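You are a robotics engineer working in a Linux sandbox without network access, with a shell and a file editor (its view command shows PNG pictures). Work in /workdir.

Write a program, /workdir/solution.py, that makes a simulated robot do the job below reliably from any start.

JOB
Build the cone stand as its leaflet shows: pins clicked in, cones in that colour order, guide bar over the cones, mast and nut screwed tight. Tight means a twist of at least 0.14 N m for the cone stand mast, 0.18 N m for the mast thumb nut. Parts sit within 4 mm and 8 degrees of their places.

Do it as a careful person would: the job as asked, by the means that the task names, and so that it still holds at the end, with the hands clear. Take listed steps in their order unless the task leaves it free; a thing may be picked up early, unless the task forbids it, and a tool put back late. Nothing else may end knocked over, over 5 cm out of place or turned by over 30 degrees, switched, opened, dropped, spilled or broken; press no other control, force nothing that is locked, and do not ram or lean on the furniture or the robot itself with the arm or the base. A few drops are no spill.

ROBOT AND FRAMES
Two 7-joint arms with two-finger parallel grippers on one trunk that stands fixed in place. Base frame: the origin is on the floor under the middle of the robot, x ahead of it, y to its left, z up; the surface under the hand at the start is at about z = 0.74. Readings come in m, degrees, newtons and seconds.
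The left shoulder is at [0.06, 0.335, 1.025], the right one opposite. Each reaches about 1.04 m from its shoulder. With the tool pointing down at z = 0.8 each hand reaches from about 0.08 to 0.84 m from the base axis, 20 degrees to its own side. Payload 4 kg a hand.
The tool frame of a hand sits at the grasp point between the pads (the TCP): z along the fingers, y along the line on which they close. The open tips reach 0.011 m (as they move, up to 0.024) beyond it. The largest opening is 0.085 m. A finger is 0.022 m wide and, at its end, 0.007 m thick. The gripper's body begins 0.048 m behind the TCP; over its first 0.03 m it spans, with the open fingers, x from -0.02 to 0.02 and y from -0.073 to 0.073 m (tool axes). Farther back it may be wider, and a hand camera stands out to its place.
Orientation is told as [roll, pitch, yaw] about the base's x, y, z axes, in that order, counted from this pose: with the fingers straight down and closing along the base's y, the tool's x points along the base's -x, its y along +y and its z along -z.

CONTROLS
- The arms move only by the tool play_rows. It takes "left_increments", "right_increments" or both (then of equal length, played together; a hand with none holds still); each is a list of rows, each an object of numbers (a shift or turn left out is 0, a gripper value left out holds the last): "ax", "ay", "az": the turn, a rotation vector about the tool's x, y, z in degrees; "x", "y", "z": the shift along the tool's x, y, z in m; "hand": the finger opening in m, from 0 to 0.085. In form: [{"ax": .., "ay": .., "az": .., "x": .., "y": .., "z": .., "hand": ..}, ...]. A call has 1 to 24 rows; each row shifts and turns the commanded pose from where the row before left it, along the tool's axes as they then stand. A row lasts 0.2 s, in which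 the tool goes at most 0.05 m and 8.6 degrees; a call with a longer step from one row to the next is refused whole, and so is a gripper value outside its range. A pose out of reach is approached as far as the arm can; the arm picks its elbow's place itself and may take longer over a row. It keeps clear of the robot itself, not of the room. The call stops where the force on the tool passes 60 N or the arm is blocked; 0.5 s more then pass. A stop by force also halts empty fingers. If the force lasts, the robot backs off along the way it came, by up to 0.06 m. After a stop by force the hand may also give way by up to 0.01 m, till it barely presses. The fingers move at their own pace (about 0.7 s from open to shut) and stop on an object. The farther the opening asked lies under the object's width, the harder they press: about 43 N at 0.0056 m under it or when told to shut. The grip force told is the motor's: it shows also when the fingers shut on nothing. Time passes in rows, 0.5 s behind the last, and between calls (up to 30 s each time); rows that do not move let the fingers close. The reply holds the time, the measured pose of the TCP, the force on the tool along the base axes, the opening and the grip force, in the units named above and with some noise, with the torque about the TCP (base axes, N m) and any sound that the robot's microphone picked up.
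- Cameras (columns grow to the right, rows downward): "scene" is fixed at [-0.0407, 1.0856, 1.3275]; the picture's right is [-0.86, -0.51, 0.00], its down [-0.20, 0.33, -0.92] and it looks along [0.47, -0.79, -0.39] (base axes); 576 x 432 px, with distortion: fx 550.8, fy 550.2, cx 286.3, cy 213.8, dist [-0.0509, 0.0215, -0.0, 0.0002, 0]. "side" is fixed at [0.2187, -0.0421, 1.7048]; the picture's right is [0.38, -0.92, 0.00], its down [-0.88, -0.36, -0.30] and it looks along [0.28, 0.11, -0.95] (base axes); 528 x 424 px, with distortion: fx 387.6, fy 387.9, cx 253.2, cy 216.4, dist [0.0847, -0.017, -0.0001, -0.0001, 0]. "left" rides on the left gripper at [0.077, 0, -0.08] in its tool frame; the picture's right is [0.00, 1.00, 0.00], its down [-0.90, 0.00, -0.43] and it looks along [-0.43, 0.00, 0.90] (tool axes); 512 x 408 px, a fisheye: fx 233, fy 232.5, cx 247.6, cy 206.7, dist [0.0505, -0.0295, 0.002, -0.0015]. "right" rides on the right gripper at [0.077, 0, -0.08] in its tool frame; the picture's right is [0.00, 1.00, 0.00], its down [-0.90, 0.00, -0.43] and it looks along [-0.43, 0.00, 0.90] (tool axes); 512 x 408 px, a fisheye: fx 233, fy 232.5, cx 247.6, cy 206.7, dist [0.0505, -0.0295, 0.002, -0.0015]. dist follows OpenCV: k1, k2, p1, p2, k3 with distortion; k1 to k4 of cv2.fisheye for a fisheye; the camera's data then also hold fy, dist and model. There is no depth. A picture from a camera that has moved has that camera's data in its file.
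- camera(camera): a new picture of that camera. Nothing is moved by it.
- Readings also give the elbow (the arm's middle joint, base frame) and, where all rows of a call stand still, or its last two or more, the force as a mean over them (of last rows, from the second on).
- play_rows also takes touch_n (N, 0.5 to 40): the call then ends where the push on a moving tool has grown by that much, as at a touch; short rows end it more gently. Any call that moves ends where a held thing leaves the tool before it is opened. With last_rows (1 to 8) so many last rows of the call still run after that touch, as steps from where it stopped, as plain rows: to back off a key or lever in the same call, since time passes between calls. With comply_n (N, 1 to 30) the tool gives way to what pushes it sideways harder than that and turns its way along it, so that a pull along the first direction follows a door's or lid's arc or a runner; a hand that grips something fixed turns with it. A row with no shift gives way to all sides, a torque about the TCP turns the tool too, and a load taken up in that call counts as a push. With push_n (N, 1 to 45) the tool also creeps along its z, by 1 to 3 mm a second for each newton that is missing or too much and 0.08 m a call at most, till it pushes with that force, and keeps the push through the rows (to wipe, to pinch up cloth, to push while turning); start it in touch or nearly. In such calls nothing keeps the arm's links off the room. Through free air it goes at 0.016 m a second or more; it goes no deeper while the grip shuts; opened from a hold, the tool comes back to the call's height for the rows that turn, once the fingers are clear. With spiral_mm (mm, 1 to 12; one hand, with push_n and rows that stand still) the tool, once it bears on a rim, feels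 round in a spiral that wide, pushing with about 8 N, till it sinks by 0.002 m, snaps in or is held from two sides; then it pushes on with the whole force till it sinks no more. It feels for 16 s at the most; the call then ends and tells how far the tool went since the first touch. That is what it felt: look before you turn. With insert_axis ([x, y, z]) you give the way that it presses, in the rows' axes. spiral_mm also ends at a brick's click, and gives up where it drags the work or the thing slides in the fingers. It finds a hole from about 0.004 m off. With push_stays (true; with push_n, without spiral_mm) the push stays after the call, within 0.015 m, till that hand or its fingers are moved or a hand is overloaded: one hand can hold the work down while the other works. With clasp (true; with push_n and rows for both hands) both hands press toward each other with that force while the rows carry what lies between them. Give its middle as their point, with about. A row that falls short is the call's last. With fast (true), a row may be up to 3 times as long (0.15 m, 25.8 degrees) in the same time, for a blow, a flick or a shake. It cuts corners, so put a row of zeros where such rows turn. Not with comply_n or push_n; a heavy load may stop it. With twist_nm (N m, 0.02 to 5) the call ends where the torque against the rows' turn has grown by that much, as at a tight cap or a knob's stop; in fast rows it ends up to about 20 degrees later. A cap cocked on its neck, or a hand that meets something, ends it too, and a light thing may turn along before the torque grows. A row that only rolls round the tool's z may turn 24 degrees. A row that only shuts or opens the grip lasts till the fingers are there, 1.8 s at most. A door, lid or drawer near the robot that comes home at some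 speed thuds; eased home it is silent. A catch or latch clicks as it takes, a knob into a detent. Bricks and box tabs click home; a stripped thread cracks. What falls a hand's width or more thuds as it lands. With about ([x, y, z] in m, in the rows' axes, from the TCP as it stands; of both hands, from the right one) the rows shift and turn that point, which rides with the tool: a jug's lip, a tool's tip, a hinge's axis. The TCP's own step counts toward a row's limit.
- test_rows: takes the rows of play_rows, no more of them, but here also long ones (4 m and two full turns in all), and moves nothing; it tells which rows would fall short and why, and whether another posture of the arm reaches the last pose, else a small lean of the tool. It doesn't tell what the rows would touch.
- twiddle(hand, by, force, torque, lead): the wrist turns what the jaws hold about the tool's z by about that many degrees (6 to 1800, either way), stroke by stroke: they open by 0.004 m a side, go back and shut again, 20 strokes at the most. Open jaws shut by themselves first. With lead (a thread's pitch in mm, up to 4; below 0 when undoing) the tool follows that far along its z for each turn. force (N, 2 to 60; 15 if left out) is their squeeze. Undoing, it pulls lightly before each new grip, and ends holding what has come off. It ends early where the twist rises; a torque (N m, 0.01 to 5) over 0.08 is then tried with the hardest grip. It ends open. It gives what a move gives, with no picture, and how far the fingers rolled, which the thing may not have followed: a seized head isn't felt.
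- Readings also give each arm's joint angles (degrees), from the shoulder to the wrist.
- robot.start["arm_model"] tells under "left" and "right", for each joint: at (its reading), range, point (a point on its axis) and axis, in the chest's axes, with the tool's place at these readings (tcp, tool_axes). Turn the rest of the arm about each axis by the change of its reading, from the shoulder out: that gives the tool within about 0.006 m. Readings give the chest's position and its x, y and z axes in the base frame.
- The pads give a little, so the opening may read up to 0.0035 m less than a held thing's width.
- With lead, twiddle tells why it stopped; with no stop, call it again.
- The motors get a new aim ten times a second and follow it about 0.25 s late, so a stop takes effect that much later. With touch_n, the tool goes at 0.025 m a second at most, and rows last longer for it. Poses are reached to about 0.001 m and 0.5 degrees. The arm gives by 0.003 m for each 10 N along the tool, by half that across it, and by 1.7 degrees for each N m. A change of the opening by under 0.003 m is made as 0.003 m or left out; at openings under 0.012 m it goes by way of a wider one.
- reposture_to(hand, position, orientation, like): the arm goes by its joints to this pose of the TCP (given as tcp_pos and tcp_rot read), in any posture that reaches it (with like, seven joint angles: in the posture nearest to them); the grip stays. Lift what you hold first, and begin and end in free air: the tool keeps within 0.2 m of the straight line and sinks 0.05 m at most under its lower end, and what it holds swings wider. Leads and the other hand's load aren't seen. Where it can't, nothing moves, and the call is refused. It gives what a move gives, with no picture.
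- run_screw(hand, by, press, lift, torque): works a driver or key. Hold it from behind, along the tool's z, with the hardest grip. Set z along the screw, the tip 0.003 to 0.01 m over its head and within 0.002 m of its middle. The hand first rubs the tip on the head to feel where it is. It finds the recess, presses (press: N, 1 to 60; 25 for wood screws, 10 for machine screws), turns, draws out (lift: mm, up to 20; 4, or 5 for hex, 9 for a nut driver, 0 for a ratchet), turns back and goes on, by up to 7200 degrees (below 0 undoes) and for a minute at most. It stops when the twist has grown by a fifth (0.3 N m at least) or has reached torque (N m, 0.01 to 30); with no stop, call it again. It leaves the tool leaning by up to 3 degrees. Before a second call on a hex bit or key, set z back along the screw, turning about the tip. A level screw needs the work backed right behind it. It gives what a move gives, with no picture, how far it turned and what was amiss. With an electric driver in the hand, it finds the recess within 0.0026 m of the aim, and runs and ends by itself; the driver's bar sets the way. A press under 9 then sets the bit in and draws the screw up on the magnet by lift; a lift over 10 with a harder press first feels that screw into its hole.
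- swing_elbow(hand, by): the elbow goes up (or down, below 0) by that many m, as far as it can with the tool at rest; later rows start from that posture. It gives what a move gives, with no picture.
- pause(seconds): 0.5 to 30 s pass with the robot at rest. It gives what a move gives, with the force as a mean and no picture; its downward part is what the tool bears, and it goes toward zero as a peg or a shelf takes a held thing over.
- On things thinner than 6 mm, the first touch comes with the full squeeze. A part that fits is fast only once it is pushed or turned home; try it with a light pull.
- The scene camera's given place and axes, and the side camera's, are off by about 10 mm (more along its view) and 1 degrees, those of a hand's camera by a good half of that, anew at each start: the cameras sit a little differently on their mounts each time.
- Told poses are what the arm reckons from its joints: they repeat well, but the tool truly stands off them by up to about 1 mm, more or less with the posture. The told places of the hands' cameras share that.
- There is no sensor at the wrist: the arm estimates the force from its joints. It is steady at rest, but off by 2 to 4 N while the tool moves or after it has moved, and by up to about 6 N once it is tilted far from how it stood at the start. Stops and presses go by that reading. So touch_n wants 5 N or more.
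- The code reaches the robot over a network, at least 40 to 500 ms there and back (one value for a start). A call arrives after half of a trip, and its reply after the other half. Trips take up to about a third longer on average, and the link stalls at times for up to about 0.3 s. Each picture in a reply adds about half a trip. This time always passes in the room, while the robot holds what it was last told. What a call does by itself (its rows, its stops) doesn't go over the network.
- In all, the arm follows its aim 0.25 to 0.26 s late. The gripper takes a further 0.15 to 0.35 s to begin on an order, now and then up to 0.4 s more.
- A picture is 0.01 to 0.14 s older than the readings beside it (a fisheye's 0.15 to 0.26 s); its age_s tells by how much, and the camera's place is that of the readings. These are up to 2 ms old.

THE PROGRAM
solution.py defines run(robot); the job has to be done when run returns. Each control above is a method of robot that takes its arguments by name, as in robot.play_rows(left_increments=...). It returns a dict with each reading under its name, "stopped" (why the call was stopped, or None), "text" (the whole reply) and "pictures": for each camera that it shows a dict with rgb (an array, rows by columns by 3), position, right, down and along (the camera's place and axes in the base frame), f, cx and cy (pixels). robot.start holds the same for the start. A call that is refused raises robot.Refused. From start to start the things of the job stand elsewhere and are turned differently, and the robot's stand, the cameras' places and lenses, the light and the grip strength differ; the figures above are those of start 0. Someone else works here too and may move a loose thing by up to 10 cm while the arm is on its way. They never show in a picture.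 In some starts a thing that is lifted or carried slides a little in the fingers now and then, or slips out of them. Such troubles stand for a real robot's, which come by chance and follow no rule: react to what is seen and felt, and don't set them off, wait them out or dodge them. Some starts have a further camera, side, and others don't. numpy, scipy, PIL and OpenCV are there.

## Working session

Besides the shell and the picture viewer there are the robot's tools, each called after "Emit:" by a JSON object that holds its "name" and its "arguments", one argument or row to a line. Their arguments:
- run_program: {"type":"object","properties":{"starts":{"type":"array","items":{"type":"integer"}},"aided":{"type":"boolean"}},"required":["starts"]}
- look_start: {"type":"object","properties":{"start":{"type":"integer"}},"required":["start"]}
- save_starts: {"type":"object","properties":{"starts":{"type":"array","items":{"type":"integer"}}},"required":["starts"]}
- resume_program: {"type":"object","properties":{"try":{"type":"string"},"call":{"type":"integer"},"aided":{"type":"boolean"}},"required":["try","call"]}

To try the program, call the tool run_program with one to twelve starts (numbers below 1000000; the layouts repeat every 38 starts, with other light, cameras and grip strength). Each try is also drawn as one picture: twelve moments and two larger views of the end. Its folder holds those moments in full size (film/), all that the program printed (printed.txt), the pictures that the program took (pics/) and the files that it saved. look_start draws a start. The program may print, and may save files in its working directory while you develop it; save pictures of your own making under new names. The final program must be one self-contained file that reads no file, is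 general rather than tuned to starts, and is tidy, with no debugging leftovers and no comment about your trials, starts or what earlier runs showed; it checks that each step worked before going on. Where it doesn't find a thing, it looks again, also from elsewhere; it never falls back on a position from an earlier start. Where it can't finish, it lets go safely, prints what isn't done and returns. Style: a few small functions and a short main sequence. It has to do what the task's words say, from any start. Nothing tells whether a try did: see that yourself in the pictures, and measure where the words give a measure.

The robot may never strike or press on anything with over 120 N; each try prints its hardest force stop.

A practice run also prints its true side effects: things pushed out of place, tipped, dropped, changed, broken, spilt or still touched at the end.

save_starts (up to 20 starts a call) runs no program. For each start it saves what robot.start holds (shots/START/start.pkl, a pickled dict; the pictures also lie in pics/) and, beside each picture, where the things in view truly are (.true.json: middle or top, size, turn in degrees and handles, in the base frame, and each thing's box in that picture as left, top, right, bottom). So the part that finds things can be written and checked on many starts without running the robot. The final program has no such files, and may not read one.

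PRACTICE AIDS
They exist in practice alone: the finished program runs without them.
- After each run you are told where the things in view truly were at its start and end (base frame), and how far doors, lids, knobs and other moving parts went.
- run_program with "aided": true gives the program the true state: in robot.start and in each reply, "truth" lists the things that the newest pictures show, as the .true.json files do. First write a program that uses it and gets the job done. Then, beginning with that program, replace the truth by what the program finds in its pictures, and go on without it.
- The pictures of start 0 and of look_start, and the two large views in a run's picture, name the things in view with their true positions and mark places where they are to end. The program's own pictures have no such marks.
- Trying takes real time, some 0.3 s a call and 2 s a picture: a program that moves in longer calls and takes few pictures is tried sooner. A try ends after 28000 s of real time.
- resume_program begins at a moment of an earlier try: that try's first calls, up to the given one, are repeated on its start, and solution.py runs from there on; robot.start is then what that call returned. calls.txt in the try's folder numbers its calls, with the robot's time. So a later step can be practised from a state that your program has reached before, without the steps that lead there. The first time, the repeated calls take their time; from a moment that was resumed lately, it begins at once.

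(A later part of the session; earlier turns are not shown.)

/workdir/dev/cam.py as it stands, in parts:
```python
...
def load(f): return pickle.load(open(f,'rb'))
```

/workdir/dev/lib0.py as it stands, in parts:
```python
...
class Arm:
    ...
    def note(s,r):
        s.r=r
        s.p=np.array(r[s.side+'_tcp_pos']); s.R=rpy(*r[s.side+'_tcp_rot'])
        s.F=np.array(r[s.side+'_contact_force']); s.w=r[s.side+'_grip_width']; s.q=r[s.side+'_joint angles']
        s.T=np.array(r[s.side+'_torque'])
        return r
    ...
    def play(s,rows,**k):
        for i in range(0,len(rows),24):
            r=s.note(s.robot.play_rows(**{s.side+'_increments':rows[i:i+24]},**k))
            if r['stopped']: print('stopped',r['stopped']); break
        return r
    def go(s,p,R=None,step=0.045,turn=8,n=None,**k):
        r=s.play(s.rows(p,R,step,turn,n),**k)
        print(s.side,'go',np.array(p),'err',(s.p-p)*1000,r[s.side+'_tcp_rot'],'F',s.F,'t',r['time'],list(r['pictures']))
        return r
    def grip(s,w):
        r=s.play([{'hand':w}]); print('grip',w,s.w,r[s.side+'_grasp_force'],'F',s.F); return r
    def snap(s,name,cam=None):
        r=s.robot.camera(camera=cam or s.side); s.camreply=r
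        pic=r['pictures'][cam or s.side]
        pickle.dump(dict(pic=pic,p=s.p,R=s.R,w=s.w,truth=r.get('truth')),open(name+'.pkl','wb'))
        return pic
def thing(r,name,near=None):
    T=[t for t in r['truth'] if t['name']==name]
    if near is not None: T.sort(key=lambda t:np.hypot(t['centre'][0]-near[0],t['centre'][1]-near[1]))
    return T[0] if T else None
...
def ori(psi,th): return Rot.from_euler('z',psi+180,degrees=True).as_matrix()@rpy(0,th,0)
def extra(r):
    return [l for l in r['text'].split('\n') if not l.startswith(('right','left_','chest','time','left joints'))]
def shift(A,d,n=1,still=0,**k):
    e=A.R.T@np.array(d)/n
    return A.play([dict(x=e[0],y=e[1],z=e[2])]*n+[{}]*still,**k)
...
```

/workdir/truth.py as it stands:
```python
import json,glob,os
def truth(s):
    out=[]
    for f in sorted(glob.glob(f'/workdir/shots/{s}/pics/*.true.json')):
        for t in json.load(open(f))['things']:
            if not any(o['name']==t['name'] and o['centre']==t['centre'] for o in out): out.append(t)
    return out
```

View /workdir/tmp/a.png

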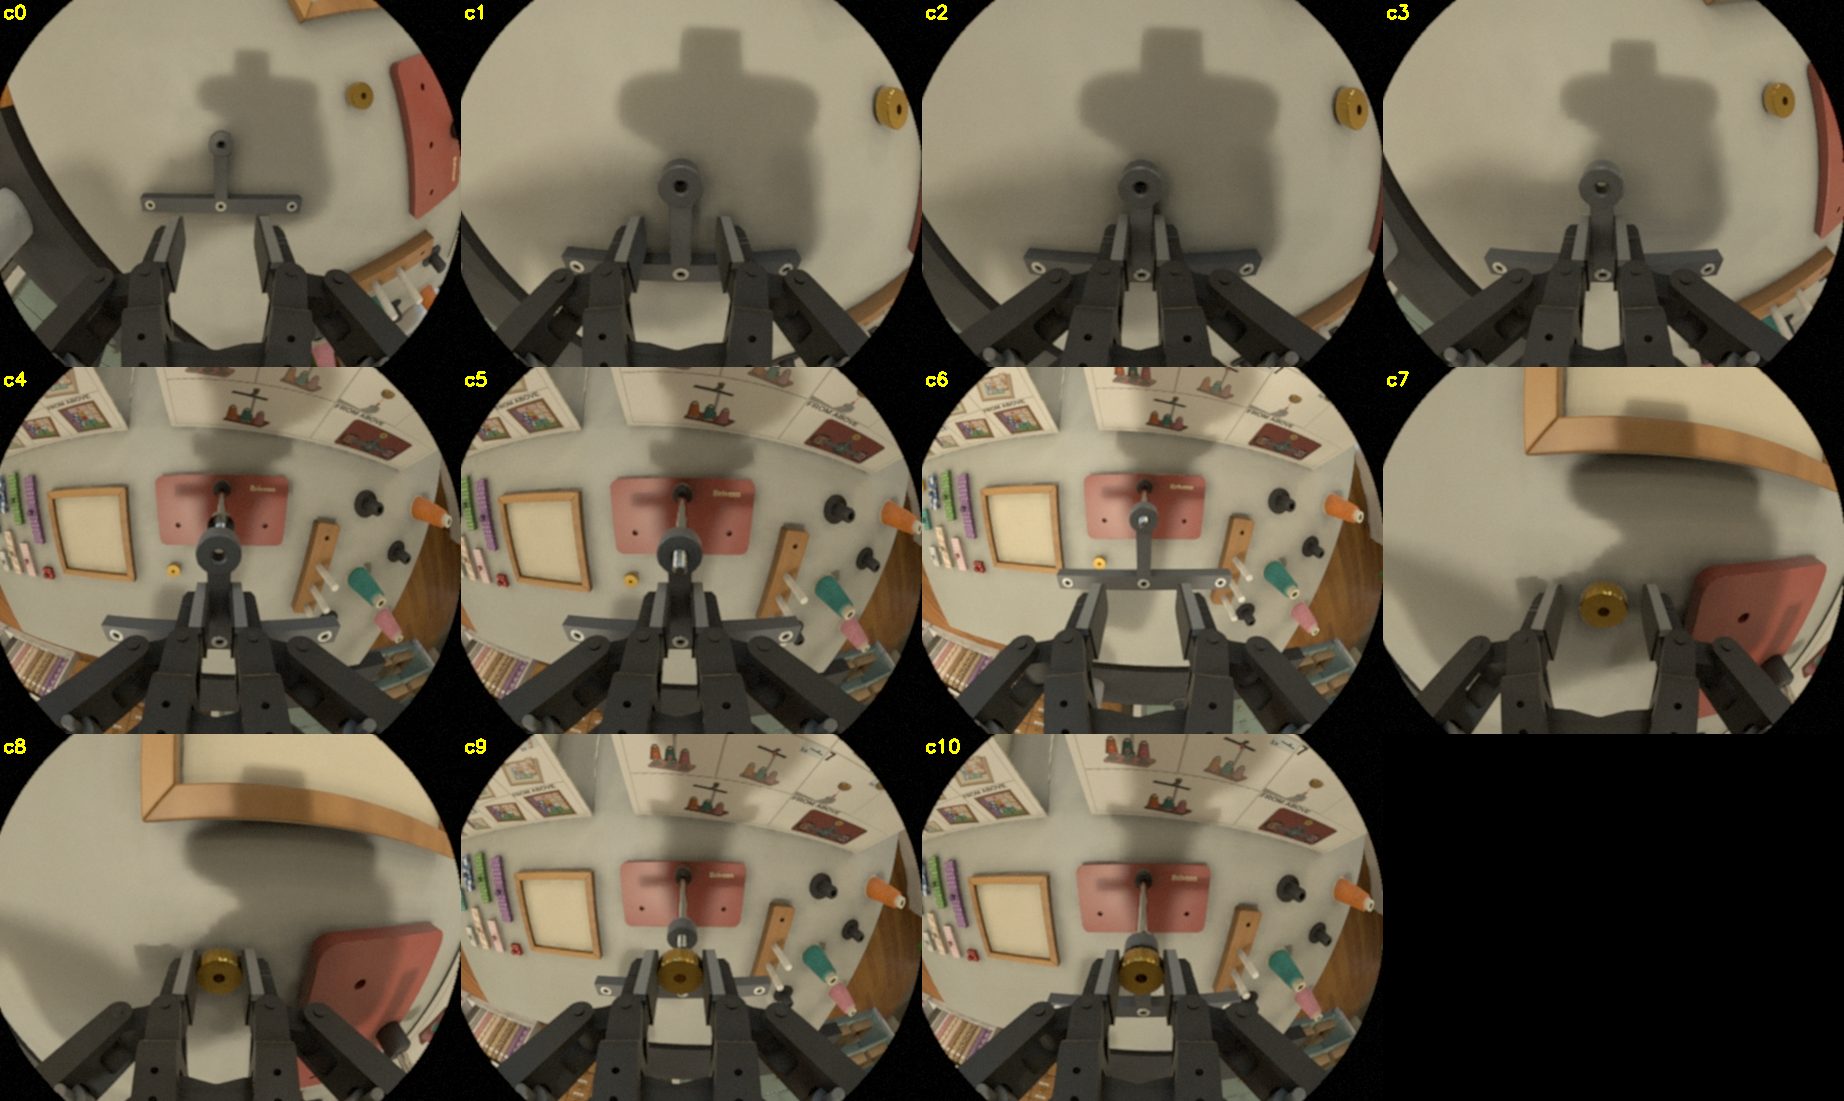

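```bash
cd /workdir; cat > dev/e11.py <<'EOF'
def run(robot):
    L=Arm(robot,'left');R=Arm(robot,'right')
    log=open('log.txt','w')
    def P(*a): print(*a,file=log,flush=True)
    P(robot.start['arm_model']['left'])
    b=thing(robot.start,'cone stand base'); c=np.array(b['centre'])
    L.go([0.5,0.25,1.05],ori(-100,0)); L.go([0.55,0.22,0.95],ori(-10,0))
    # repeatability
    p0=L.p.copy()
    for i in range(4): L.note(robot.pause(seconds=1)); P('pause',(L.p-p0)*1000)
    for i in range(4): L.play([{}]); P('zero',(L.p-p0)*1000)
    for i in range(6): shift(L,[0,0,-0.001]); P('z-1',(L.p-p0)*1000)
    for i in range(4): shift(L,[0.0003,0,0]); P('x+.3',(L.p-p0)*1000)
    for i in range(4): shift(L,[0,0,-0.01],2); P('z-10',(L.p-p0)*1000)
    for i in range(4): shift(L,[0,0,0.01],2,still=3); P('z+10 still',(L.p-p0)*1000)
    for i in range(4): shift(L,[0,0,-0.01],3,touch_n=8); P('z-10 touch',(L.p-p0)*1000)
    # joint 7 limits
    for pos in ([0.55,0.22,0.83],[0.66,0.2,0.83],[0.62,0.0,0.83],[0.35,0.3,0.8],[0.35,0.0,0.8]):
        az=np.degrees(np.arctan2(pos[1]-0.335,pos[0]-0.06))
        for sg in (1,-1):
            rows=L.rows(pos,ori(az,0),n=1)+[{'az':-sg*130}]+[{'az':-sg*5}]*16
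            P(pos,round(az),sg,robot.test_rows(left_increments=rows)['text'][:160])
    L.grip(0.06); L.go([c[0],c[1],0.80],ori(-10,0))
    L.go([c[0],c[1],0.765],step=0.004,touch_n=6); P(L.p,L.F)
    for f in (12,20,30):
        e=L.R.T@np.array([-0.005,0,0])
        r=L.play([{}]*3+[dict(x=e[0],y=e[1],z=e[2])]*7,push_n=f); P(f,L.p,L.F,extra(r),r['time'])
        P(thing(robot.camera(camera='left'),'cone stand base'))
    L.play([{'z':-0.04}]*2)
EOF
cat dev/lib0.py dev/e11.py > solution.py
```

```text
(no output)
```

Emit:
{"name": "run_program", "arguments": {
  "starts": [36],
  "aided": true
}}

```text
start 36: the program ran to its end; ended at 60 s after 52 calls; force stops 0; side effects: none; picture: runs/016_start36/film.png
truly, at the start (base frame, m): cone stand base middle [0.724, 0.206, 0.748], turned -104.0 degrees; cone holder middle [0.447, -0.044, 0.762], turned 103.0 degrees; hemming thread cone middle [0.588, -0.036, 0.789], turned 91.0 degrees; cone holder middle [0.702, -0.054, 0.762], turned 9.0 degrees; hemming thread cone middle [0.756, -0.157, 0.789], turned -152.0 degrees; cone holder middle [0.613, -0.114, 0.762], turned -178.0 degrees; hemming thread cone middle [0.562, 0.156, 0.789], turned 12.0 degrees; thread guide bar middle [0.517, 0.293, 0.746], turned 30.0 degrees; cone stand mast middle [0.735, 0.05, 0.869], turned -90.0 degrees; spool pin middle [0.59, 0.05, 0.796], turned -90.0 degrees; spool pin middle [0.635, 0.05, 0.796], turned -90.0 degrees; spool pin middle [0.68, 0.05, 0.796], turned -90.0 degrees; mast thumb nut middle [0.41, 0.046, 0.747], turned 44.0 degrees; pin block middle [0.665, 0.05, 0.753], turned -90.0 degrees; quilt block frame middle [0.645, 0.485, 0.749], turned -90.0 degrees
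truly, at the end (base frame, m): cone stand base middle [0.724, 0.206, 0.748], turned -104.0 degrees; cone holder middle [0.447, -0.044, 0.762], turned 103.0 degrees; hemming thread cone middle [0.588, -0.036, 0.789], turned 91.0 degrees; cone holder middle [0.702, -0.054, 0.762], turned 9.0 degrees; hemming thread cone middle [0.756, -0.157, 0.789], turned -152.0 degrees; cone holder middle [0.613, -0.114, 0.762], turned -178.0 degrees; hemming thread cone middle [0.562, 0.156, 0.789], turned 12.0 degrees; thread guide bar middle [0.517, 0.293, 0.746], turned 30.0 degrees; cone stand mast middle [0.735, 0.05, 0.869], turned -90.0 degrees; spool pin middle [0.59, 0.05, 0.796], turned -90.0 degrees; spool pin middle [0.635, 0.05, 0.796], turned -90.0 degrees; spool pin middle [0.68, 0.05, 0.796], turned -90.0 degrees; mast thumb nut middle [0.41, 0.046, 0.747], turned 44.0 degrees; pin block middle [0.665, 0.05, 0.753], turned -90.0 degrees; quilt block frame middle [0.645, 0.485, 0.749], turned -90.0 degrees; cone stand leaflet middle [0.927, 0.079, 0.873], turned -89.0 degrees
left go [0.5  0.25 1.05] err [-0.4  0.  -0.4] [0.3, 0.0, 80.2] F [-0.1  2.6 -2.4] t 2.9 []
left go [0.55 0.22 0.95] err [ 0.5 -0.3  0.1] [-0.1, 0.5, 170.0] F [-0.9  1.9 -3.8] t 6.0 []
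grip 0.06 0.0605 0.1 F [ 1.4  1.9 -2.1]
left go [0.724 0.206 0.8  ] err [-0.1 -0.7 -0.5] [0.0, -0.5, 169.8] F [ 0.4  1.9 -1.9] t 46.4 []
stopped stopped in row 9 (left hand): the force on the tool changed by as much as was asked; the commanded pose now lies on the row's line, as far along as the tool got
left go [0.724 0.206 0.765] err [-0.2  1.2 10.1] [0.0, -0.2, 169.8] F [ 0.2  2.5 -2.5] t 48.9 []
```

```bash
cd /workdir; cut -c1-1500 runs/016*/log.txt
```

```text
{'at': [-38.61, 21.4, -62.41, 85.0, 18.93, 84.97, 156.28], 'range': [[-175.0, 175.0], [-126.0, 126.0], [-175.0, 175.0], [2.0, 145.0], [-175.0, 175.0], [-117.0, 117.0], [-175.0, 175.0]], 'point': [[0.06, 0.33, -0.1284], [0.0566, 0.3342, 0.0], [0.1127, 0.3871, 0.1959], [0.1704, 0.4294, 0.3938], [0.3581, 0.34, 0.3777], [0.4546, 0.2973, 0.3685], [0.4546, 0.2971, 0.201]], 'axis': [[0.0, 0.0, -1.0], [-0.624, 0.7814, 0.0], [0.2852, 0.2277, 0.931], [0.3557, 0.8768, -0.3234], [0.9115, -0.4019, -0.0872], [0.4035, 0.915, -0.0002], [0.0004, -0.0004, -1.0]], 'slides': [False, False, False, False, False, False, False], 'tcp': [0.4546, 0.297, 0.059], 'tool_axes': [[-1.0, 0.0013, -0.0004], [0.0013, 1.0, -0.0004], [0.0004, -0.0004, -1.0]]}
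pause [-0.3  0.   0.3]
pause [-0.3  0.   0.3]
pause [-0.3  0.   0.3]
pause [-0.3  0.   0.3]
zero [-0.3  0.   0.3]
zero [-0.3  0.   0.3]
zero [-0.3  0.   0.3]
zero [-0.3  0.   0.3]
z-1 [-0.2 -0.3 -0.8]
z-1 [-0.2  0.  -2.1]
z-1 [-0.1  0.  -3.1]
z-1 [-0.3  0.  -4.1]
z-1 [-0.2  0.1 -5. ]
z-1 [-0.2  0.1 -6.2]
x+.3 [ 0.3 -0.1 -6.3]
x+.3 [ 0.4 -0.1 -5.9]
x+.3 [ 0.9 -0.3 -6.1]
x+.3 [ 0.8 -0.2 -5.7]
z-10 [  0.9   0.  -16.2]
z-10 [  0.7  -0.2 -25.7]
z-10 [  1.2  -0.5 -35.9]
z-10 [  2.1   0.2 -45.7]
z+10 still [  2.    0.4 -36. ]
z+10 still [  1.6   0.1 -26.1]
z+10 still [  1.6   0.1 -16.1]
z+10 still [ 2.2  0.  -5.6]
z-10 touch [  2.   0. -16.]
z-10 touch [  2.2  -0.2 -25.2]
z-10 touch [  2.1  -0.2 -36. ]
z-10 touch [  1.8  -0.2 -45.8]
[0.55, 0.22, 0.83] -13 1 every row is in reach
[0.55, 0.22, 0.83] -13 -1 every row is in reach
[0.66, 0.2, 0.83] -13 1 every row is in reach
[0.66, 0.2, 0.83] -13 -1 every row is in reach
[0.62, 0.0, 0.83] -31 1 left hand would fall short: row 17, 18 (row 17: the arm would meet the other arm; short by 0.0 m and 8.0 degrees; another posture of the arm reaches the last po
[0.62, 0.0, 0.83] -31 -1 left hand would fall short: row 18 (row 18: joint 7 at its end (1 is at the shoulder); short by 0.0 m and 4.0 degrees; another posture of the arm reaches the la
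[0.35, 0.3, 0.8] -7 1 every row is in reach
[0.35, 0.3, 0.8] -7 -1 every row is in reach
[0.35, 0.0, 0.8] -49 1 every row is in reach
[0.35, 0.0, 0.8] -49 -1 every row is in reach
[0.7238 0.2072 0.7751] [ 0.2  2.5 -2.5]
12 [0.6982 0.2052 0.7747] [ 9.9  0.3 10.8] [] 52.1
{'name': 'cone stand base', 'centre': [0.724, 0.206, 0.748], 'size': [0.206, 0.115, 0.016], 'yaw': -104.0, 'tilt': 0, 'foot_top_z': [0.74, 0.756]}
20 [0.6589 0.2054 0.7553] [3.7 1.5 7.1] [] 55.8
{'name': 'cone stand base', 'centre': [0.724, 0.206, 0.748], 'size': [0.206, 0.115, 0.016], 'yaw': -104.0, 'tilt': 0, 'foot_top_z': [0.74, 0.756]}
30 [0.6327 0.2052 0.7317] [10.9 -2.  19.4] [] 58.8
{'name': 'cone stand base', 'centre': [0.724, 0.206, 0.748], 'size': [0.206, 0.115, 0.016], 'yaw': -104.0, 'tilt': 0, 'foot_top_z': [0.74, 0.756]}
```

```bash
cd /workdir; cat > dev/e12.py <<'EOF'
def run(robot):
    L=Arm(robot,'left')
    log=open('log.txt','w')
    def P(*a): print(*a,file=log,flush=True)
    def st():
        r=robot.camera(camera='scene'); return [(t['centre'][2],t['yaw'],t['tilt']) for n in('mast thumb nut','thread guide bar','cone stand mast') for t in r['truth'] if t['name']==n],[(t['centre'],t['yaw']) for t in r['truth'] if 'base' in t['name']]
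    L.grip(0.04); m=np.array([0.688,0.192]); th=25
    def pose(psi,zn):
        R=ori(psi,th); h=zn+0.0015+0.011*(np.cos(np.radians(th))+np.sin(np.radians(th)))
        return np.r_[m,h]-0.012*R[:,2],R
    zn=0.964
    p,R=pose(37,zn); L.go(p+[0,0,0.02],R)
    for i in range(24):
        p,R=pose(37,zn); L.go(p,R); L.go(p,R)
        L.grip(0.0)
        a=R.T@[0,0,-8.4]; T0=L.T.copy()
        r=L.play([dict(ax=a[0],ay=a[1],az=a[2])]*12,about=[0,0,0.012],twist_nm=0.2)
        P(i,r['left_tcp_rot'],T0,L.T,L.F,r['left_grasp_force'],r['stopped'],r['time'])
        L.grip(0.036)
        if i%4==0 or i>18: P('    ',st())
        zn=max(0.958,zn-0.00028)
        n=round((r['left_tcp_rot'][2]%360-217)/-8.4)
        if n>0: L.play([dict(ax=-a[0],ay=-a[1],az=-a[2])]*n,about=[0,0,0.012])
    L.snap('f0')
EOF
sed -i "s/^        print(s.side,'go'/        if 0: print(s.side,'go'/; s/; print('grip',w,s.w,r\[s.side+'_grasp_force'\],'F',s.F); return r/; return r/" dev/lib0.py
cat dev/lib0.py dev/e12.py > solution.py
```

```text
(no output)
```

Emit:
{"name": "resume_program", "arguments": {
  "try": "014_start10",
  "call": 87,
  "aided": true
}}

```text
start 10: the program ran to its end; ended at 476 s after 157 calls; force stops 0; side effects: none; picture: runs/017_start10/film.png
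truly, at the start (base frame, m): cone stand base middle [0.645, 0.186, 0.748], turned -83.0 degrees; cone holder middle [0.419, -0.075, 0.762], turned 98.0 degrees; hemming thread cone middle [0.713, -0.229, 0.789], turned -49.0 degrees; cone holder middle [0.605, -0.2, 0.762], turned -57.0 degrees; hemming thread cone middle [0.538, -0.106, 0.789], turned -160.0 degrees; cone holder middle [0.692, -0.073, 0.762], turned -161.0 degrees; hemming thread cone middle [0.42, -0.251, 0.789], turned -8.0 degrees; thread guide bar middle [0.388, 0.248, 0.746], turned -25.0 degrees; cone stand mast middle [0.625, 0.008, 0.869], turned -90.0 degrees; spool pin middle [0.48, 0.009, 0.796], turned -90.0 degrees; spool pin middle [0.525, 0.009, 0.796], turned -90.0 degrees; spool pin middle [0.57, 0.009, 0.796], turned -90.0 degrees; mast thumb nut middle [0.536, 0.268, 0.747], turned 111.0 degrees; pin block middle [0.555, 0.009, 0.753], turned -90.0 degrees
truly, at the end (base frame, m): cone stand base middle [0.651, 0.189, 0.748], turned -86.0 degrees; cone holder middle [0.419, -0.075, 0.762], turned 98.0 degrees; hemming thread cone middle [0.713, -0.229, 0.789], turned -49.0 degrees; cone holder middle [0.605, -0.2, 0.762], turned -57.0 degrees; hemming thread cone middle [0.538, -0.106, 0.789], turned -160.0 degrees; cone holder middle [0.692, -0.073, 0.762], turned -161.0 degrees; hemming thread cone middle [0.42, -0.251, 0.789], turned -8.0 degrees; thread guide bar middle [0.66, 0.192, 0.951], turned -92.0 degrees; cone stand mast middle [0.688, 0.192, 0.859], turned -94.0 degrees; spool pin middle [0.48, 0.009, 0.796], turned -90.0 degrees; spool pin middle [0.525, 0.009, 0.796], turned -90.0 degrees; spool pin middle [0.57, 0.009, 0.796], turned -90.0 degrees; mast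 thumb nut middle [0.688, 0.192, 0.966], turned -55.0 degrees; cone stand leaflet middle [0.873, 0.063, 0.873], turned -91.0 degrees; pin block middle [0.555, 0.009, 0.753], turned -90.0 degrees; quilt block frame middle [0.595, 0.435, 0.749], turned -90.0 degrees
stopped stopped in row 4 (left hand): the torque grew by the amount asked; the commanded pose is now the measured one
stopped stopped in row 4 (left hand): the torque grew by the amount asked; the commanded pose is now the measured one
stopped stopped in row 7 (left hand): the torque grew by the amount asked; the commanded pose is now the measured one
stopped stopped in row 8 (left hand): the torque grew by the amount asked; the commanded pose is now the measured one
stopped stopped in row 4 (left hand): the torque grew by the amount asked; the commanded pose is now the measured one
stopped stopped in row 4 (left hand): the torque grew by the amount asked; the commanded pose is now the measured one
stopped stopped in row 10 (left hand): the torque grew by the amount asked; the commanded pose is now the measured one
stopped stopped in row 7 (left hand): the torque grew by the amount asked; the commanded pose is now the measured one
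stopped stopped in row 8 (left hand): the torque grew by the amount asked; the commanded pose is now the measured one
```

```bash
cd /workdir; cut -c1-260 runs/017*/log.txt
```

```text
0 [0.0, 25.4, -171.8] [-0.22  0.2  -0.24] [ 0.02  0.   -0.1 ] [ 1.1 -1.5  0.1] 30.4 stopped in row 4 (left hand): the torque grew by the amount asked; the commanded pose is now the measured one 243.4
     ([(0.971, -3.0, 0), (0.95, -85.0, 6), (0.859, -94.0, 0)], [([0.651, 0.189, 0.748], -86.0)])
1 [0.0, 24.8, -165.4] [-0.31  0.19 -0.23] [-0.28  0.06 -0.15] [ 1.5 -1.  -0.5] 30.9 stopped in row 4 (left hand): the torque grew by the amount asked; the commanded pose is now the measured one 250.8
2 [-0.2, 25.3, 164.6] [ 0.01  0.01 -0.12] [-0.27  0.1  -0.37] [ 1.9 -0.4 -2.2] 31.3 stopped in row 7 (left hand): the torque grew by the amount asked; the commanded pose is now the measured one 258.9
3 [-0.4, 25.2, 115.9] [ 0.02  0.15 -0.05] [ 0.03  0.23 -0.1 ] [ 3.  -3.3  1.5] 30.7 None 268.0
4 [-0.1, 25.1, 116.3] [-0.08  0.02 -0.15] [-0.21  0.08 -0.08] [ 2.  -4.4 -2.4] 31.0 None 279.1
     ([(0.971, 84.0, 0), (0.95, -84.0, 6), (0.859, -94.0, 0)], [([0.651, 0.189, 0.748], -86.0)])
5 [-0.2, 25.1, 115.8] [-0.01  0.21  0.05] [-0.3  -0.16 -0.03] [ 1.4 -2.3 -0.6] 30.3 None 289.4
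6 [-0.4, 24.8, 116.1] [-0.14  0.12 -0.07] [-0.05  0.15 -0.04] [-0.1 -1.5 -1.4] 31.0 None 300.3
7 [0.0, 25.1, 160.5] [ 0.04  0.16 -0.2 ] [ 0.05  0.24 -0.12] [ 2.3 -1.4 -0.3] 31.2 stopped in row 8 (left hand): the torque grew by the amount asked; the commanded pose is now the measured one 310.1
8 [-0.2, 25.2, -168.2] [-0.37  0.18 -0.18] [ 0.16  0.05 -0.1 ] [ 1.5 -2.3 -0.3] 30.5 stopped in row 4 (left hand): the torque grew by the amount asked; the commanded pose is now the measured one 318.1
     ([(0.97, 161.0, 0), (0.95, -83.0, 6), (0.859, -94.0, 0)], [([0.651, 0.189, 0.748], -86.0)])
9 [-0.3, 25.2, 115.8] [-0.19  0.29  0.03] [-0.17 -0.03 -0.18] [ 1.1 -4.1 -1.1] 30.6 None 326.5
10 [0.1, 24.8, 116.2] [0.   0.23 0.11] [-0.1   0.06 -0.18] [ 0.9 -0.5 -1.2] 30.4 None 337.1
11 [0.1, 25.4, -159.7] [-0.31  0.1  -0.29] [ 0.01  0.32 -0.1 ] [ 2.3 -1.6  1.2] 30.9 stopped in row 4 (left hand): the torque grew by the amount asked; the commanded pose is now the measured one 345.7
12 [-0.4, 25.3, 115.6] [0.12 0.24 0.08] [-0.28 -0.13  0.02] [ 1.7 -1.3 -1.8] 31.1 None 353.8
     ([(0.969, -156.0, 0), (0.95, -82.0, 6), (0.859, -94.0, 0)], [([0.651, 0.189, 0.748], -86.0)])
13 [-0.2, 24.8, 139.1] [-0.09  0.1  -0.13] [-0.08 -0.07 -0.06] [ 0.6 -0.9 -1.3] 30.6 stopped in row 10 (left hand): the torque grew by the amount asked; the commanded pose is now the measured one 364.9
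14 [0.1, 25.2, 170.5] [-0.21 -0.05 -0.15] [-0.18 -0.03 -0.02] [ 1.3 -2.  -0.2] 30.8 stopped in row 7 (left hand): the torque grew by the amount asked; the commanded pose is now the measured one 373.8
15 [-0.4, 25.1, 164.7] [-0.33  0.15 -0.12] [ 0.03  0.06 -0.12] [ 0.  -1.6  0.5] 31.1 stopped in row 8 (left hand): the torque grew by the amount asked; the commanded pose is now the measured one 382.0
16 [-0.2, 25.3, 116.1] [-0.2  -0.05 -0.07] [-0.17  0.01 -0.15] [ 3.8 -3.8 -1.3] 30.6 None 391.9
     ([(0.968, -71.0, 0), (0.95, -81.0, 6), (0.859, -94.0, 0)], [([0.651, 0.189, 0.748], -86.0)])
17 [-0.4, 25.0, 116.1] [-0.03 -0.14 -0.13] [-0.16  0.12 -0.22] [ 2.1 -2.2  0. ] 30.7 None 403.4
18 [-0.1, 24.7, 116.1] [-0.15  0.24  0.  ] [-0.13  0.01 -0.2 ] [ 0.4 -1.3 -1.4] 30.8 None 414.4
19 [0.2, 25.4, 116.1] [-0.04  0.05 -0.05] [-0.31 -0.26 -0.08] [ 0.3 -2.  -1.2] 31.1 None 424.9
     ([(0.967, -15.0, 0), (0.95, -84.0, 6), (0.859, -94.0, 0)], [([0.651, 0.189, 0.748], -86.0)])
20 [-0.2, 25.1, 116.2] [-0.23  0.18 -0.1 ] [-0.01  0.07 -0.06] [ 2.2 -3.3 -0.8] 30.9 None 436.8
     ([(0.967, -115.0, 0), (0.95, -89.0, 5), (0.859, -94.0, 0)], [([0.651, 0.189, 0.748], -86.0)])
21 [-0.1, 25.5, 116.2] [-0.03 -0.13 -0.13] [-0.12  0.11 -0.13] [ 1.1 -3.7 -0.3] 30.3 None 448.2
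     ([(0.967, 147.0, 0), (0.951, -90.0, 4), (0.859, -94.0, 0)], [([0.651, 0.189, 0.748], -86.0)])
22 [0.2, 25.2, 116.5] [-0.03  0.17 -0.16] [-0.07  0.05 -0.16] [ 3.2 -1.5  1.5] 30.4 None 460.0
     ([(0.967, 46.0, 0), (0.951, -91.0, 3), (0.859, -94.0, 0)], [([0.651, 0.189, 0.748], -86.0)])
23 [-0.2, 25.1, 116.0] [-0.16  0.11 -0.13] [-0.37  0.14 -0.16] [ 2.8 -2.1 -1.3] 31.2 None 471.4
     ([(0.966, -55.0, 0), (0.951, -92.0, 2), (0.859, -94.0, 0)], [([0.651, 0.189, 0.748], -86.0)])
```

```bash
cd /workdir; cat > dev/e13.py <<'EOF'
def run(robot):
    L=Arm(robot,'left')
    log=open('log.txt','w')
    def P(*a): print(*a,file=log,flush=True)
    def st():
        r=robot.camera(camera='scene'); return [(t['centre'],t['yaw'],t['tilt']) for n in('cone stand mast','cone stand base') for t in r['truth'] if t['name']==n]
    P(st(),L.p,L.r['left_tcp_rot'])
    for tq in (0.04,0.04,0.06,0.09,0.12,0.16):
        r=L.note(robot.twiddle(hand='left',by=1800,force=15,torque=tq,lead=1.25)); P(tq,extra(r),L.p,r['left_tcp_rot'],st())
    L.grip(0.04); m=np.array([0.688,0.192]); th=25
    def pose(psi):
        R=ori(psi,th); return np.r_[m,0.944]-0.012*R[:,2],R
    L.go(L.p+[0,0,0.02]); 
    p,R=pose(37); L.go(L.p,ori((L.r['left_tcp_rot'][2]%360-180+37)/2,0)); L.go(p+[0,0,0.02],R)
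    for i in range(4):
        L.go(p,R); L.go(p,R)
        L.grip(0.0)
        a=R.T@[0,0,-8.4]; T0=L.T.copy(); T=[]
        for k in range(3):
            r=L.play([dict(ax=a[0],ay=a[1],az=a[2])]*4,about=[0,0,0.012]); T.append(L.T[2])
        r=L.note(robot.pause(seconds=1)); T.append(L.T[2])
        L.grip(0.036)
        P(i,T0,T,L.T,st())
        L.play([dict(ax=-a[0],ay=-a[1],az=-a[2])]*12,about=[0,0,0.012])
    L.go([*m,0.953],ori(37,0)); L.go([*m,0.953])
    for tq in (0.2,0.25,0.3,0.5):
        r=L.note(robot.twiddle(hand='left',by=90,force=30,torque=tq,lead=1.25)); P(tq,extra(r),st())
    for k in range(2):
        r=L.note(robot.twiddle(hand='left',by=-10,force=30,torque=0.5)); P('undo',extra(r),st())
    for tq in (0.06,0.1,0.14,0.2,0.3):
        r=L.note(robot.twiddle(hand='left',by=90,force=30,torque=tq,lead=1.25)); P(tq,extra(r),st())
EOF
cat dev/lib0.py dev/e13.py > solution.py
```

```text
(no output)
```

Emit:
{"name": "resume_program", "arguments": {
  "try": "006_start10",
  "call": 26,
  "aided": true
}}

```text
start 10: the program ran to its end; ended at 411 s after 81 calls; force stops 0; side effects: none; picture: runs/018_start10/film.png
truly, at the start (base frame, m): cone stand base middle [0.645, 0.186, 0.748], turned -83.0 degrees; cone holder middle [0.419, -0.075, 0.762], turned 98.0 degrees; hemming thread cone middle [0.713, -0.229, 0.789], turned -49.0 degrees; cone holder middle [0.605, -0.2, 0.762], turned -57.0 degrees; hemming thread cone middle [0.538, -0.106, 0.789], turned -160.0 degrees; cone holder middle [0.692, -0.073, 0.762], turned -161.0 degrees; hemming thread cone middle [0.42, -0.251, 0.789], turned -8.0 degrees; thread guide bar middle [0.388, 0.248, 0.746], turned -25.0 degrees; cone stand mast middle [0.625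, 0.008, 0.869], turned -90.0 degrees; spool pin middle [0.48, 0.009, 0.796], turned -90.0 degrees; spool pin middle [0.525, 0.009, 0.796], turned -90.0 degrees; spool pin middle [0.57, 0.009, 0.796], turned -90.0 degrees; mast thumb nut middle [0.536, 0.268, 0.747], turned 111.0 degrees; pin block middle [0.555, 0.009, 0.753], turned -90.0 degrees
truly, at the end (base frame, m): cone stand base middle [0.651, 0.189, 0.748], turned -86.0 degrees; cone holder middle [0.419, -0.075, 0.762], turned 98.0 degrees; hemming thread cone middle [0.713, -0.229, 0.789], turned -49.0 degrees; cone holder middle [0.605, -0.2, 0.762], turned -57.0 degrees; hemming thread cone middle [0.538, -0.106, 0.789], turned -160.0 degrees; cone holder middle [0.692, -0.073, 0.762], turned -161.0 degrees; hemming thread cone middle [0.42, -0.251, 0.789], turned -8.0 degrees; thread guide bar middle [0.388, 0.248, 0.746], turned -25.0 degrees; cone stand mast middle [0.688, 0.192, 0.859], turned -94.0 degrees; spool pin middle [0.48, 0.009, 0.796], turned -90.0 degrees; spool pin middle [0.525, 0.009, 0.796], turned -90.0 degrees; spool pin middle [0.57, 0.009, 0.796], turned -90.0 degrees; mast thumb nut middle [0.536, 0.268, 0.747], turned 111.0 degrees; cone stand leaflet middle [0.873, 0.063, 0.873], turned -91.0 degrees; pin block middle [0.555, 0.009, 0.753], turned -90.0 degrees; quilt block frame middle [0.595, 0.435, 0.749], turned -90.0 degrees
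```

```bash
cd /workdir; cut -c1-300 runs/018*/log.txt | sed 's/np.float64//g'
```

```text
[([0.688, 0.192, 0.862], -92.0, 0), ([0.651, 0.189, 0.748], -86.0, 0)] [0.6883 0.1916 0.9544] [-0.3, -0.4, -0.1]
0.04 ['fingers rolled: 691.0', 'strokes: 6', 'stopped: the twist at the wrist rose to the torque asked for'] [0.6881 0.1913 0.9523] [-1.2, 0.7, 80.9] [([0.688, 0.192, 0.859], -70.0, 0), ([0.651, 0.189, 0.748], -86.0, 0)]
0.04 ['fingers rolled: 1.0', 'strokes: 2', 'stopped: the twist at the wrist rose to the torque asked for'] [0.688  0.1914 0.9525] [-1.3, 0.7, 79.6] [([0.688, 0.192, 0.859], -73.0, 0), ([0.651, 0.189, 0.748], -86.0, 0)]
0.06 ['fingers rolled: 0.0', 'strokes: 2', 'stopped: the twist at the wrist rose to the torque asked for'] [0.688  0.1914 0.9527] [-1.3, 0.7, 78.2] [([0.688, 0.192, 0.859], -75.0, 0), ([0.651, 0.189, 0.748], -86.0, 0)]
0.09 ['fingers rolled: 1.0', 'strokes: 2', 'stopped: the twist at the wrist rose to the torque asked for'] [0.6878 0.1914 0.9529] [-1.4, 0.6, 76.4] [([0.688, 0.192, 0.859], -78.0, 0), ([0.651, 0.189, 0.748], -86.0, 0)]
0.12 ['fingers rolled: 2.0', 'strokes: 2', 'stopped: the twist at the wrist rose to the torque asked for'] [0.6878 0.1914 0.9531] [-1.5, 0.6, 74.4] [([0.688, 0.192, 0.859], -81.0, 0), ([0.651, 0.189, 0.748], -86.0, 0)]
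0.16 ['fingers rolled: 2.0', 'strokes: 2', 'stopped: the twist at the wrist rose to the torque asked for'] [0.6877 0.1913 0.9533] [-1.6, 0.6, 70.6] [([0.688, 0.192, 0.859], -85.0, 0), ([0.651, 0.189, 0.748], -86.0, 0)]
0 [-0.22  0.37 -0.08] [(0.19), (0.2), (-0.09), (-0.15)] [-0.2  -0.07 -0.13] [([0.688, 0.192, 0.859], -94.0, 0), ([0.651, 0.189, 0.748], -86.0, 0)]
1 [-0.01 -0.02  0.01] [(0.21), (0.08), (-0.07), (-0.12)] [ 0.    0.09 -0.1 ] [([0.688, 0.192, 0.859], -94.0, 0), ([0.651, 0.189, 0.748], -86.0, 0)]
2 [-0.14  0.12 -0.15] [(0.24), (0.07), (-0.01), (-0.06)] [-0.1  -0.13 -0.04] [([0.688, 0.192, 0.859], -94.0, 0), ([0.651, 0.189, 0.748], -86.0, 0)]
3 [-0.08  0.13 -0.03] [(0.12), (0.01), (-0.07), (-0.08)] [-0.15 -0.06 -0.06] [([0.688, 0.192, 0.859], -94.0, 0), ([0.651, 0.189, 0.748], -86.0, 0)]
0.2 ['fingers rolled: 2.0', 'strokes: 2', 'stopped: the twist at the wrist rose to the torque asked for'] [([0.688, 0.192, 0.859], -93.0, 0), ([0.651, 0.189, 0.748], -86.0, 0)]
0.25 ['fingers rolled: 2.0', 'strokes: 2', 'stopped: the twist at the wrist rose to the torque asked for'] [([0.688, 0.192, 0.859], -94.0, 0), ([0.651, 0.189, 0.748], -86.0, 0)]
0.3 ['fingers rolled: 22.0', 'strokes: 2', 'stopped: the twist at the wrist rose to the torque asked for'] [([0.688, 0.192, 0.859], -93.0, 0), ([0.651, 0.189, 0.748], -86.0, 0)]
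0.5 ['fingers rolled: 90.0', 'strokes: 2'] [([0.688, 0.192, 0.859], -94.0, 0), ([0.651, 0.189, 0.748], -86.0, 0)]
undo ['fingers rolled: -10.0', 'strokes: 1'] [([0.688, 0.192, 0.859], -94.0, 0), ([0.651, 0.189, 0.748], -86.0, 0)]
undo ['fingers rolled: -10.0', 'strokes: 1'] [([0.688, 0.192, 0.859], -86.0, 0), ([0.651, 0.189, 0.748], -86.0, 0)]
0.06 ['fingers rolled: 0.0', 'strokes: 2', 'stopped: the twist at the wrist rose to the torque asked for'] [([0.688, 0.192, 0.859], -87.0, 0), ([0.651, 0.189, 0.748], -86.0, 0)]
0.1 ['fingers rolled: 1.0', 'strokes: 2', 'stopped: the twist at the wrist rose to the torque asked for'] [([0.688, 0.192, 0.859], -89.0, 0), ([0.651, 0.189, 0.748], -86.0, 0)]
0.14 ['fingers rolled: 1.0', 'strokes: 2', 'stopped: the twist at the wrist rose to the torque asked for'] [([0.688, 0.192, 0.859], -90.0, 0), ([0.651, 0.189, 0.748], -86.0, 0)]
0.2 ['fingers rolled: 2.0', 'strokes: 2', 'stopped: the twist at the wrist rose to the torque asked for'] [([0.688, 0.192, 0.859], -91.0, 0), ([0.651, 0.189, 0.748], -86.0, 0)]
0.3 ['fingers rolled: 2.0', 'strokes: 2', 'stopped: the twist at the wrist rose to the torque asked for'] [([0.688, 0.192, 0.859], -94.0, 0), ([0.651, 0.189, 0.748], -86.0, 0)]
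```

```bash
mkdir -p /workdir/src; cd /workdir/src
cat > 10_head.py <<'EOF'
"""Builds the cone stand: mast, pins, holders, cones, guide bar and nut, in the leaflet's order.

Lengths are in metres and angles in degrees. A thing's pose is (x, y, z of its foot, yaw). A hand's
pose is (x, y, z, heading, lean): the middle of the pad ends, the side on which the hand's camera
stands, and how far the fingers point that way. The jaws always close along a level line.
"""
import cv2
import numpy as np
from scipy.optimize import least_squares
from scipy.sparse.csgraph import dijkstra
from scipy.spatial.transform import Rotation

TABLE = 0.74
UP = np.array([0, 0, 1.0, 0, 0])


class Setback(Exception):
    """A step went wrong and may be tried again after a new look."""


EOF
cat > 20_things.py <<'EOF'
# ---------------------------------------------------------------- the kit

def disc(z0, z1, r0, r1=None, x=0, y=0):
    return x, y, 0, 0, z0, z1, r0, r1 or r0


def box(x, y, length, width, height, corner=1):
    return x, y, length / 2 - corner, width / 2 - corner, 0, height, corner, corner


CONE = [disc(0, 82, 26.5, 17), disc(82, 98, 11)]
COLOURS = ["orange", "teal", "pink"]  # from left to right, with the mast at the back
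SHAPES = {kind: np.array(slabs) / 1000 for kind, slabs in {
    "base": [box(0, 0, 206, 115, 16, corner=12)],
    "block": [box(0, 0, 190, 44, 26)],
    "mast": [disc(12, 38, 13), disc(38, 195, 5), disc(195, 200, 9), disc(200, 226, 3)],
    "pin": [disc(10, 80, 6)],
    "holder": [disc(0, 4, 27), disc(4, 45, 12.5)],
    "bar": [disc(0, 12, 10.5), box(0, -30, 12, 60, 8), box(0, -60, 160, 16, 8)],
    "nut": [disc(0, 15, 12.7)],
    "leaflet": [box(70 + 9 * step, 0, 140 - 18 * step, 500, 38 * (step + 1)) for step in range(7)],
    **dict.fromkeys(COLOURS, CONE)}.items()}
MAST_HOLE = (0, 0.0385)
PIN_HOLES = [(-0.07, -0.0215), (0, -0.0215), (0.07, -0.0215)]
BLOCK_SEATS = [("mast", 0.07), ("pin", 0.015), ("pin", -0.03), ("pin", -0.075)]

# Where the pads take a part: x, y, their lowest edge, the part's width there, and the heading if it matters.
GRIPS = {
    "mast": [(0, 0, 0.152, 0.010, None)],
    "pin": [(0, 0, 0.060, 0.012, None)],
    "holder": [(0, 0, 0.024, 0.025, None)],
    "nut": [(0, 0, 0.0015, 0.025, None)],
    "bar": [(0, -0.031, 0.001, 0.012, heading) for heading in (90, -90)]
           + [(x, -0.06, 0.001, 0.016, heading) for x in (-0.03, 0.03) for heading in (0, 180)],
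    **dict.fromkeys(COLOURS, [(0, 0, 0.0835, 0.022, None)])}
COLLAR = (0, 0, 0.186, 0.018, None)


def spin(yaw):
    return Rotation.from_euler("z", yaw, degrees=True).as_matrix()


def outline_distance(slab, local, z):
    """Level distance from points in a thing's own frame to a slab's outline at height z; inside is below 0."""
    x, y, half_length, half_width, z0, z1, r0, r1 = slab
    dx, dy = abs(local[..., 0] - x) - half_length, abs(local[..., 1] - y) - half_width
    radius = r0 + (r1 - r0) * np.clip((z - z0) / max(z1 - z0, 1e-9), 0, 1)
    return np.hypot(np.maximum(dx, 0), np.maximum(dy, 0)) + np.minimum(np.maximum(dx, dy), 0) - radius


class Thing:
    def __init__(self, kind, pose):
        self.kind, self.pose = kind, np.array(pose, float)
        self.slabs = SHAPES[kind]
        self.height = self.slabs[:, 5].max()
        self.fitted = False

    def place(self, x, y, z=0.0):
        """The pose of something that stands at (x, y, z) of this thing's frame."""
        return self.pose + np.r_[spin(self.pose[3]) @ [x, y, z], 0]

    def local(self, points):
        return (points - self.pose[:3]) @ spin(self.pose[3])

    def distance(self, points):
        local = self.local(points)
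        z = local[..., 2]
        return np.min([np.hypot(np.maximum(outline_distance(slab, local, z), 0), z - np.clip(z, slab[4], slab[5]))
                       for slab in self.slabs], axis=0)

    def balls(self):
        """Balls (x, y, z, radius) that fill it."""
        balls = []
        for x, y, half_length, half_width, z0, z1, r0, _ in self.slabs:
            radius = r0 + min(half_length, half_width)
            reach = np.array([half_length, half_width]) - min(half_length, half_width)
            low = [x - reach[0], y - reach[1], min(z0 + radius / 2, z1)]
            high = [x + reach[0], y + reach[1], max(z1 - radius / 2, z0)]
            balls += [[*self.place(*point)[:3], radius] for point in spaced(low, high, 0.015)]
        return np.array(balls)


def spaced(start, end, step):
    count = np.ceil(np.linalg.norm(np.subtract(end, start)) / step)
    return np.linspace(start, end, int(count) + 1)


EOF
cat > 30_hand.py <<'EOF'
# ---------------------------------------------------------------- the hands

PAD = 0.012  # from the TCP to the middle of the pad ends
UPPER_ARM, FOREARM, HAND_LENGTH = 0.4208, 0.3143, 0.3095 + PAD


def tool_axes(poses):
    heading, lean = np.radians(poses[..., 3]), np.radians(poses[..., 4])
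    out = np.stack([np.cos(heading), np.sin(heading), 0 * heading], -1)
    cos, sin = np.cos(lean)[..., None], np.sin(lean)[..., None]
    x, z = out * cos + UP[:3] * sin, out * sin - UP[:3] * cos
    return np.stack([x, np.cross(z, x), z], -1)


def hand_balls(opening):
    """Balls (x, y, z, radius) in the tool's axes that fill the hand; the pads come first."""
    gap = 500 * opening
    rods = [((x, side * (gap + 5), 6), (x, side * (gap + 5), -22), 5) for side in (-1, 1) for x in (-6, 6)]
    links = [(gap + 14, -34), (gap + 26, -40), (53 + gap / 4, -76), (32, -100), (14, -80), (gap + 14, -34)]
    rods += [((x, side * a[0], a[1]), (x, side * b[0], b[1]), 10)
             for side in (-1, 1) for x in (-9, 9) for a, b in zip(links, links[1:])]
    rods += [((0, -22, z), (0, 22, z), 19) for z in (-80, -100)]
    rods += [((0, 0, -138), (0, 0, -160), 40), ((0, 0, -190), (0, 0, -330), 47)]
    rods += [((77, 0, -113), (84, 0, -116), 19), ((70, 0, -122), (40, 0, -134), 14)]
    rods += [((x, -36, -171), (x, 36, -171), 17) for x in (50, 68)]
    return np.array([[*point, radius] for a, b, radius in rods for point in spaced(a, b, 1.4 * radius)]) / 1000


PAD_BALLS = 20


def row(shift=(0, 0, 0), turn=(0, 0, 0)):
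    return dict(zip(("x", "y", "z", "ax", "ay", "az"), np.round([*shift, *turn], 6).tolist()))


class Hand:
    def __init__(self, robot, name):
        self.robot, self.name = robot, name
        self.side = 1 if name == "left" else -1
        self.shoulder = np.array([0.06, 0.335 * self.side, 1.025])
        self.rest = np.array([0.36, 0.47 * self.side, 1.08, -40 * self.side, 0])
        self.load = np.zeros((0, 4))  # balls that fill the part it carries
        self.read(robot.start)

    def read(self, reply):
        self.reply = reply
        rot = Rotation.from_euler("xyz", reply[self.name + "_tcp_rot"], degrees=True)
        self.axes = rot.as_matrix() * [-1, 1, -1]
        self.tcp = np.array(reply[self.name + "_tcp_pos"])
        self.force = np.array(reply[self.name + "_contact_force"])
        self.opening = reply[self.name + "_grip_width"]
        heading = np.degrees(np.arctan2(self.axes[0, 1], -self.axes[1, 1]))
        wound = self.bearing(self.tcp) - self.side * reply[self.name + "_joint angles"][6]
        lean = np.degrees(np.arctan2(self.axes[2, 0], -self.axes[2, 2]))
        self.pose = np.r_[self.tcp + PAD * self.axes[:, 2], heading + 360 * round((wound - heading) / 360), lean]

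    def bearing(self, points):
        return np.degrees(np.arctan2(points[..., 1] - self.shoulder[1], points[..., 0] - self.shoulder[0]))

    def reaches(self, poses):
        """Whether the arm's length and the ends of its wrist joints allow these poses."""
        along = tool_axes(poses)[..., 2]
        wrist = poses[..., :3] - HAND_LENGTH * along
        length = np.linalg.norm(wrist - self.shoulder, axis=-1)
        fold = (length ** 2 + FOREARM ** 2 - UPPER_ARM ** 2) / (2 * length * FOREARM)
        pitch = np.arcsin((wrist[..., 2] - self.shoulder[2]) / length) - np.arccos(np.clip(fold, -1, 1))
        bearing = np.radians(self.bearing(wrist))
        forearm = np.stack([np.cos(pitch) * np.cos(bearing), np.cos(pitch) * np.sin(bearing), np.sin(pitch)], -1)
        return ((0.28 < length) & (length < 0.716) & ((forearm * along).sum(-1) > -0.37)
                & (abs(poses[..., 3] - self.bearing(wrist)) < 166))

    def play(self, rows, **options):
        """Plays the rows and tells why they were stopped, if so."""
        for first in range(0, len(rows), 24):
            self.read(self.robot.play_rows(**{self.name + "_increments": rows[first:first + 24]}, **options))
            stopped = self.reply["stopped"]
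            if stopped and "left the tool" in stopped:
                self.load = self.load[:0]
                raise Setback("the part slipped out of the fingers")
            if stopped:
                return stopped
        return None

    def move(self, *poses, step=0.04, **options):
        rows, last, tcp, axes = [], self.pose, self.tcp, self.axes
        for pose in poses:
            count = int(max(np.linalg.norm(pose[:3] - last[:3]) / step, np.linalg.norm(pose[3:] - last[3:]) / 7.8)) + 1
            for between in np.linspace(last, pose, count + 1)[1:]:
                new_axes = tool_axes(between)
                new_tcp = between[:3] - PAD * new_axes[:, 2]
                rows.append(row((new_tcp - tcp) @ axes, Rotation.from_matrix(axes.T @ new_axes).as_rotvec(degrees=True)))
                tcp, axes = new_tcp, new_axes
            last = pose
        return self.play(rows, **options)

    def go(self, *poses, within=0.003):
        """Moves through free air and makes sure that the hand arrives."""
        for _ in range(4):
            stopped = self.move(*poses)
            off, turned = np.linalg.norm(self.pose[:3] - poses[-1][:3]), abs(self.pose[3:] - poses[-1][3:]).max()
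            if stopped or off > 0.015 or turned > 5:
                raise Setback(f"the {self.name} hand was held up on its way ({stopped})")
            if off < within and turned < 500 * within:
                return
            poses = poses[-1:]

    def shift(self, *shifts, **options):
        return self.play([row(np.array(shift) @ self.axes) for shift in shifts], **options)

    def lower(self, pose, touch=7):
        """Goes down to the pose till it touches something, and tells how far above it the hand is."""
        self.move(pose, step=0.005, touch_n=touch)
        return self.pose[2] - pose[2]

    def grip(self, opening):
        self.play([{"hand": float(opening)}])
        if opening > 0:
            self.load = self.load[:0]


EOF
cat > 50_plan.py <<'EOF'
# ---------------------------------------------------------------- planning

TRAVEL = 0.87  # height of the fingertips over all loose parts
SLACK = 0.018  # how much wider than a part the jaws open


def clearance(poses, balls, things):
    """Least distance from the balls, carried along to each pose, to the things."""
    centres = poses[..., None, :3] + balls[:, :3] @ np.swapaxes(tool_axes(poses), -1, -2)
    least = np.full(poses.shape[:-1], 0.06)
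    for thing in things:
        near = ((centres[..., 2] - balls[:, 3] < thing.pose[2] + thing.height + 0.06)
                & (abs(centres[..., :2] - thing.pose[:2]).max(-1) < 0.11 + 2 * abs(thing.slabs[:, :4]).max()))
        distances = np.ones(near.shape)
        distances[near] = thing.distance(centres[near])
        least = np.minimum(least, (distances - balls[:, 3]).min(-1))
    return least


def route(hand, goal, things):
    """Poses that lead to the goal, short and well clear of the things."""
    balls = np.r_[hand_balls(hand.opening), hand.load]
    ends = np.array([hand.pose, goal])
    random = np.random.default_rng(0)
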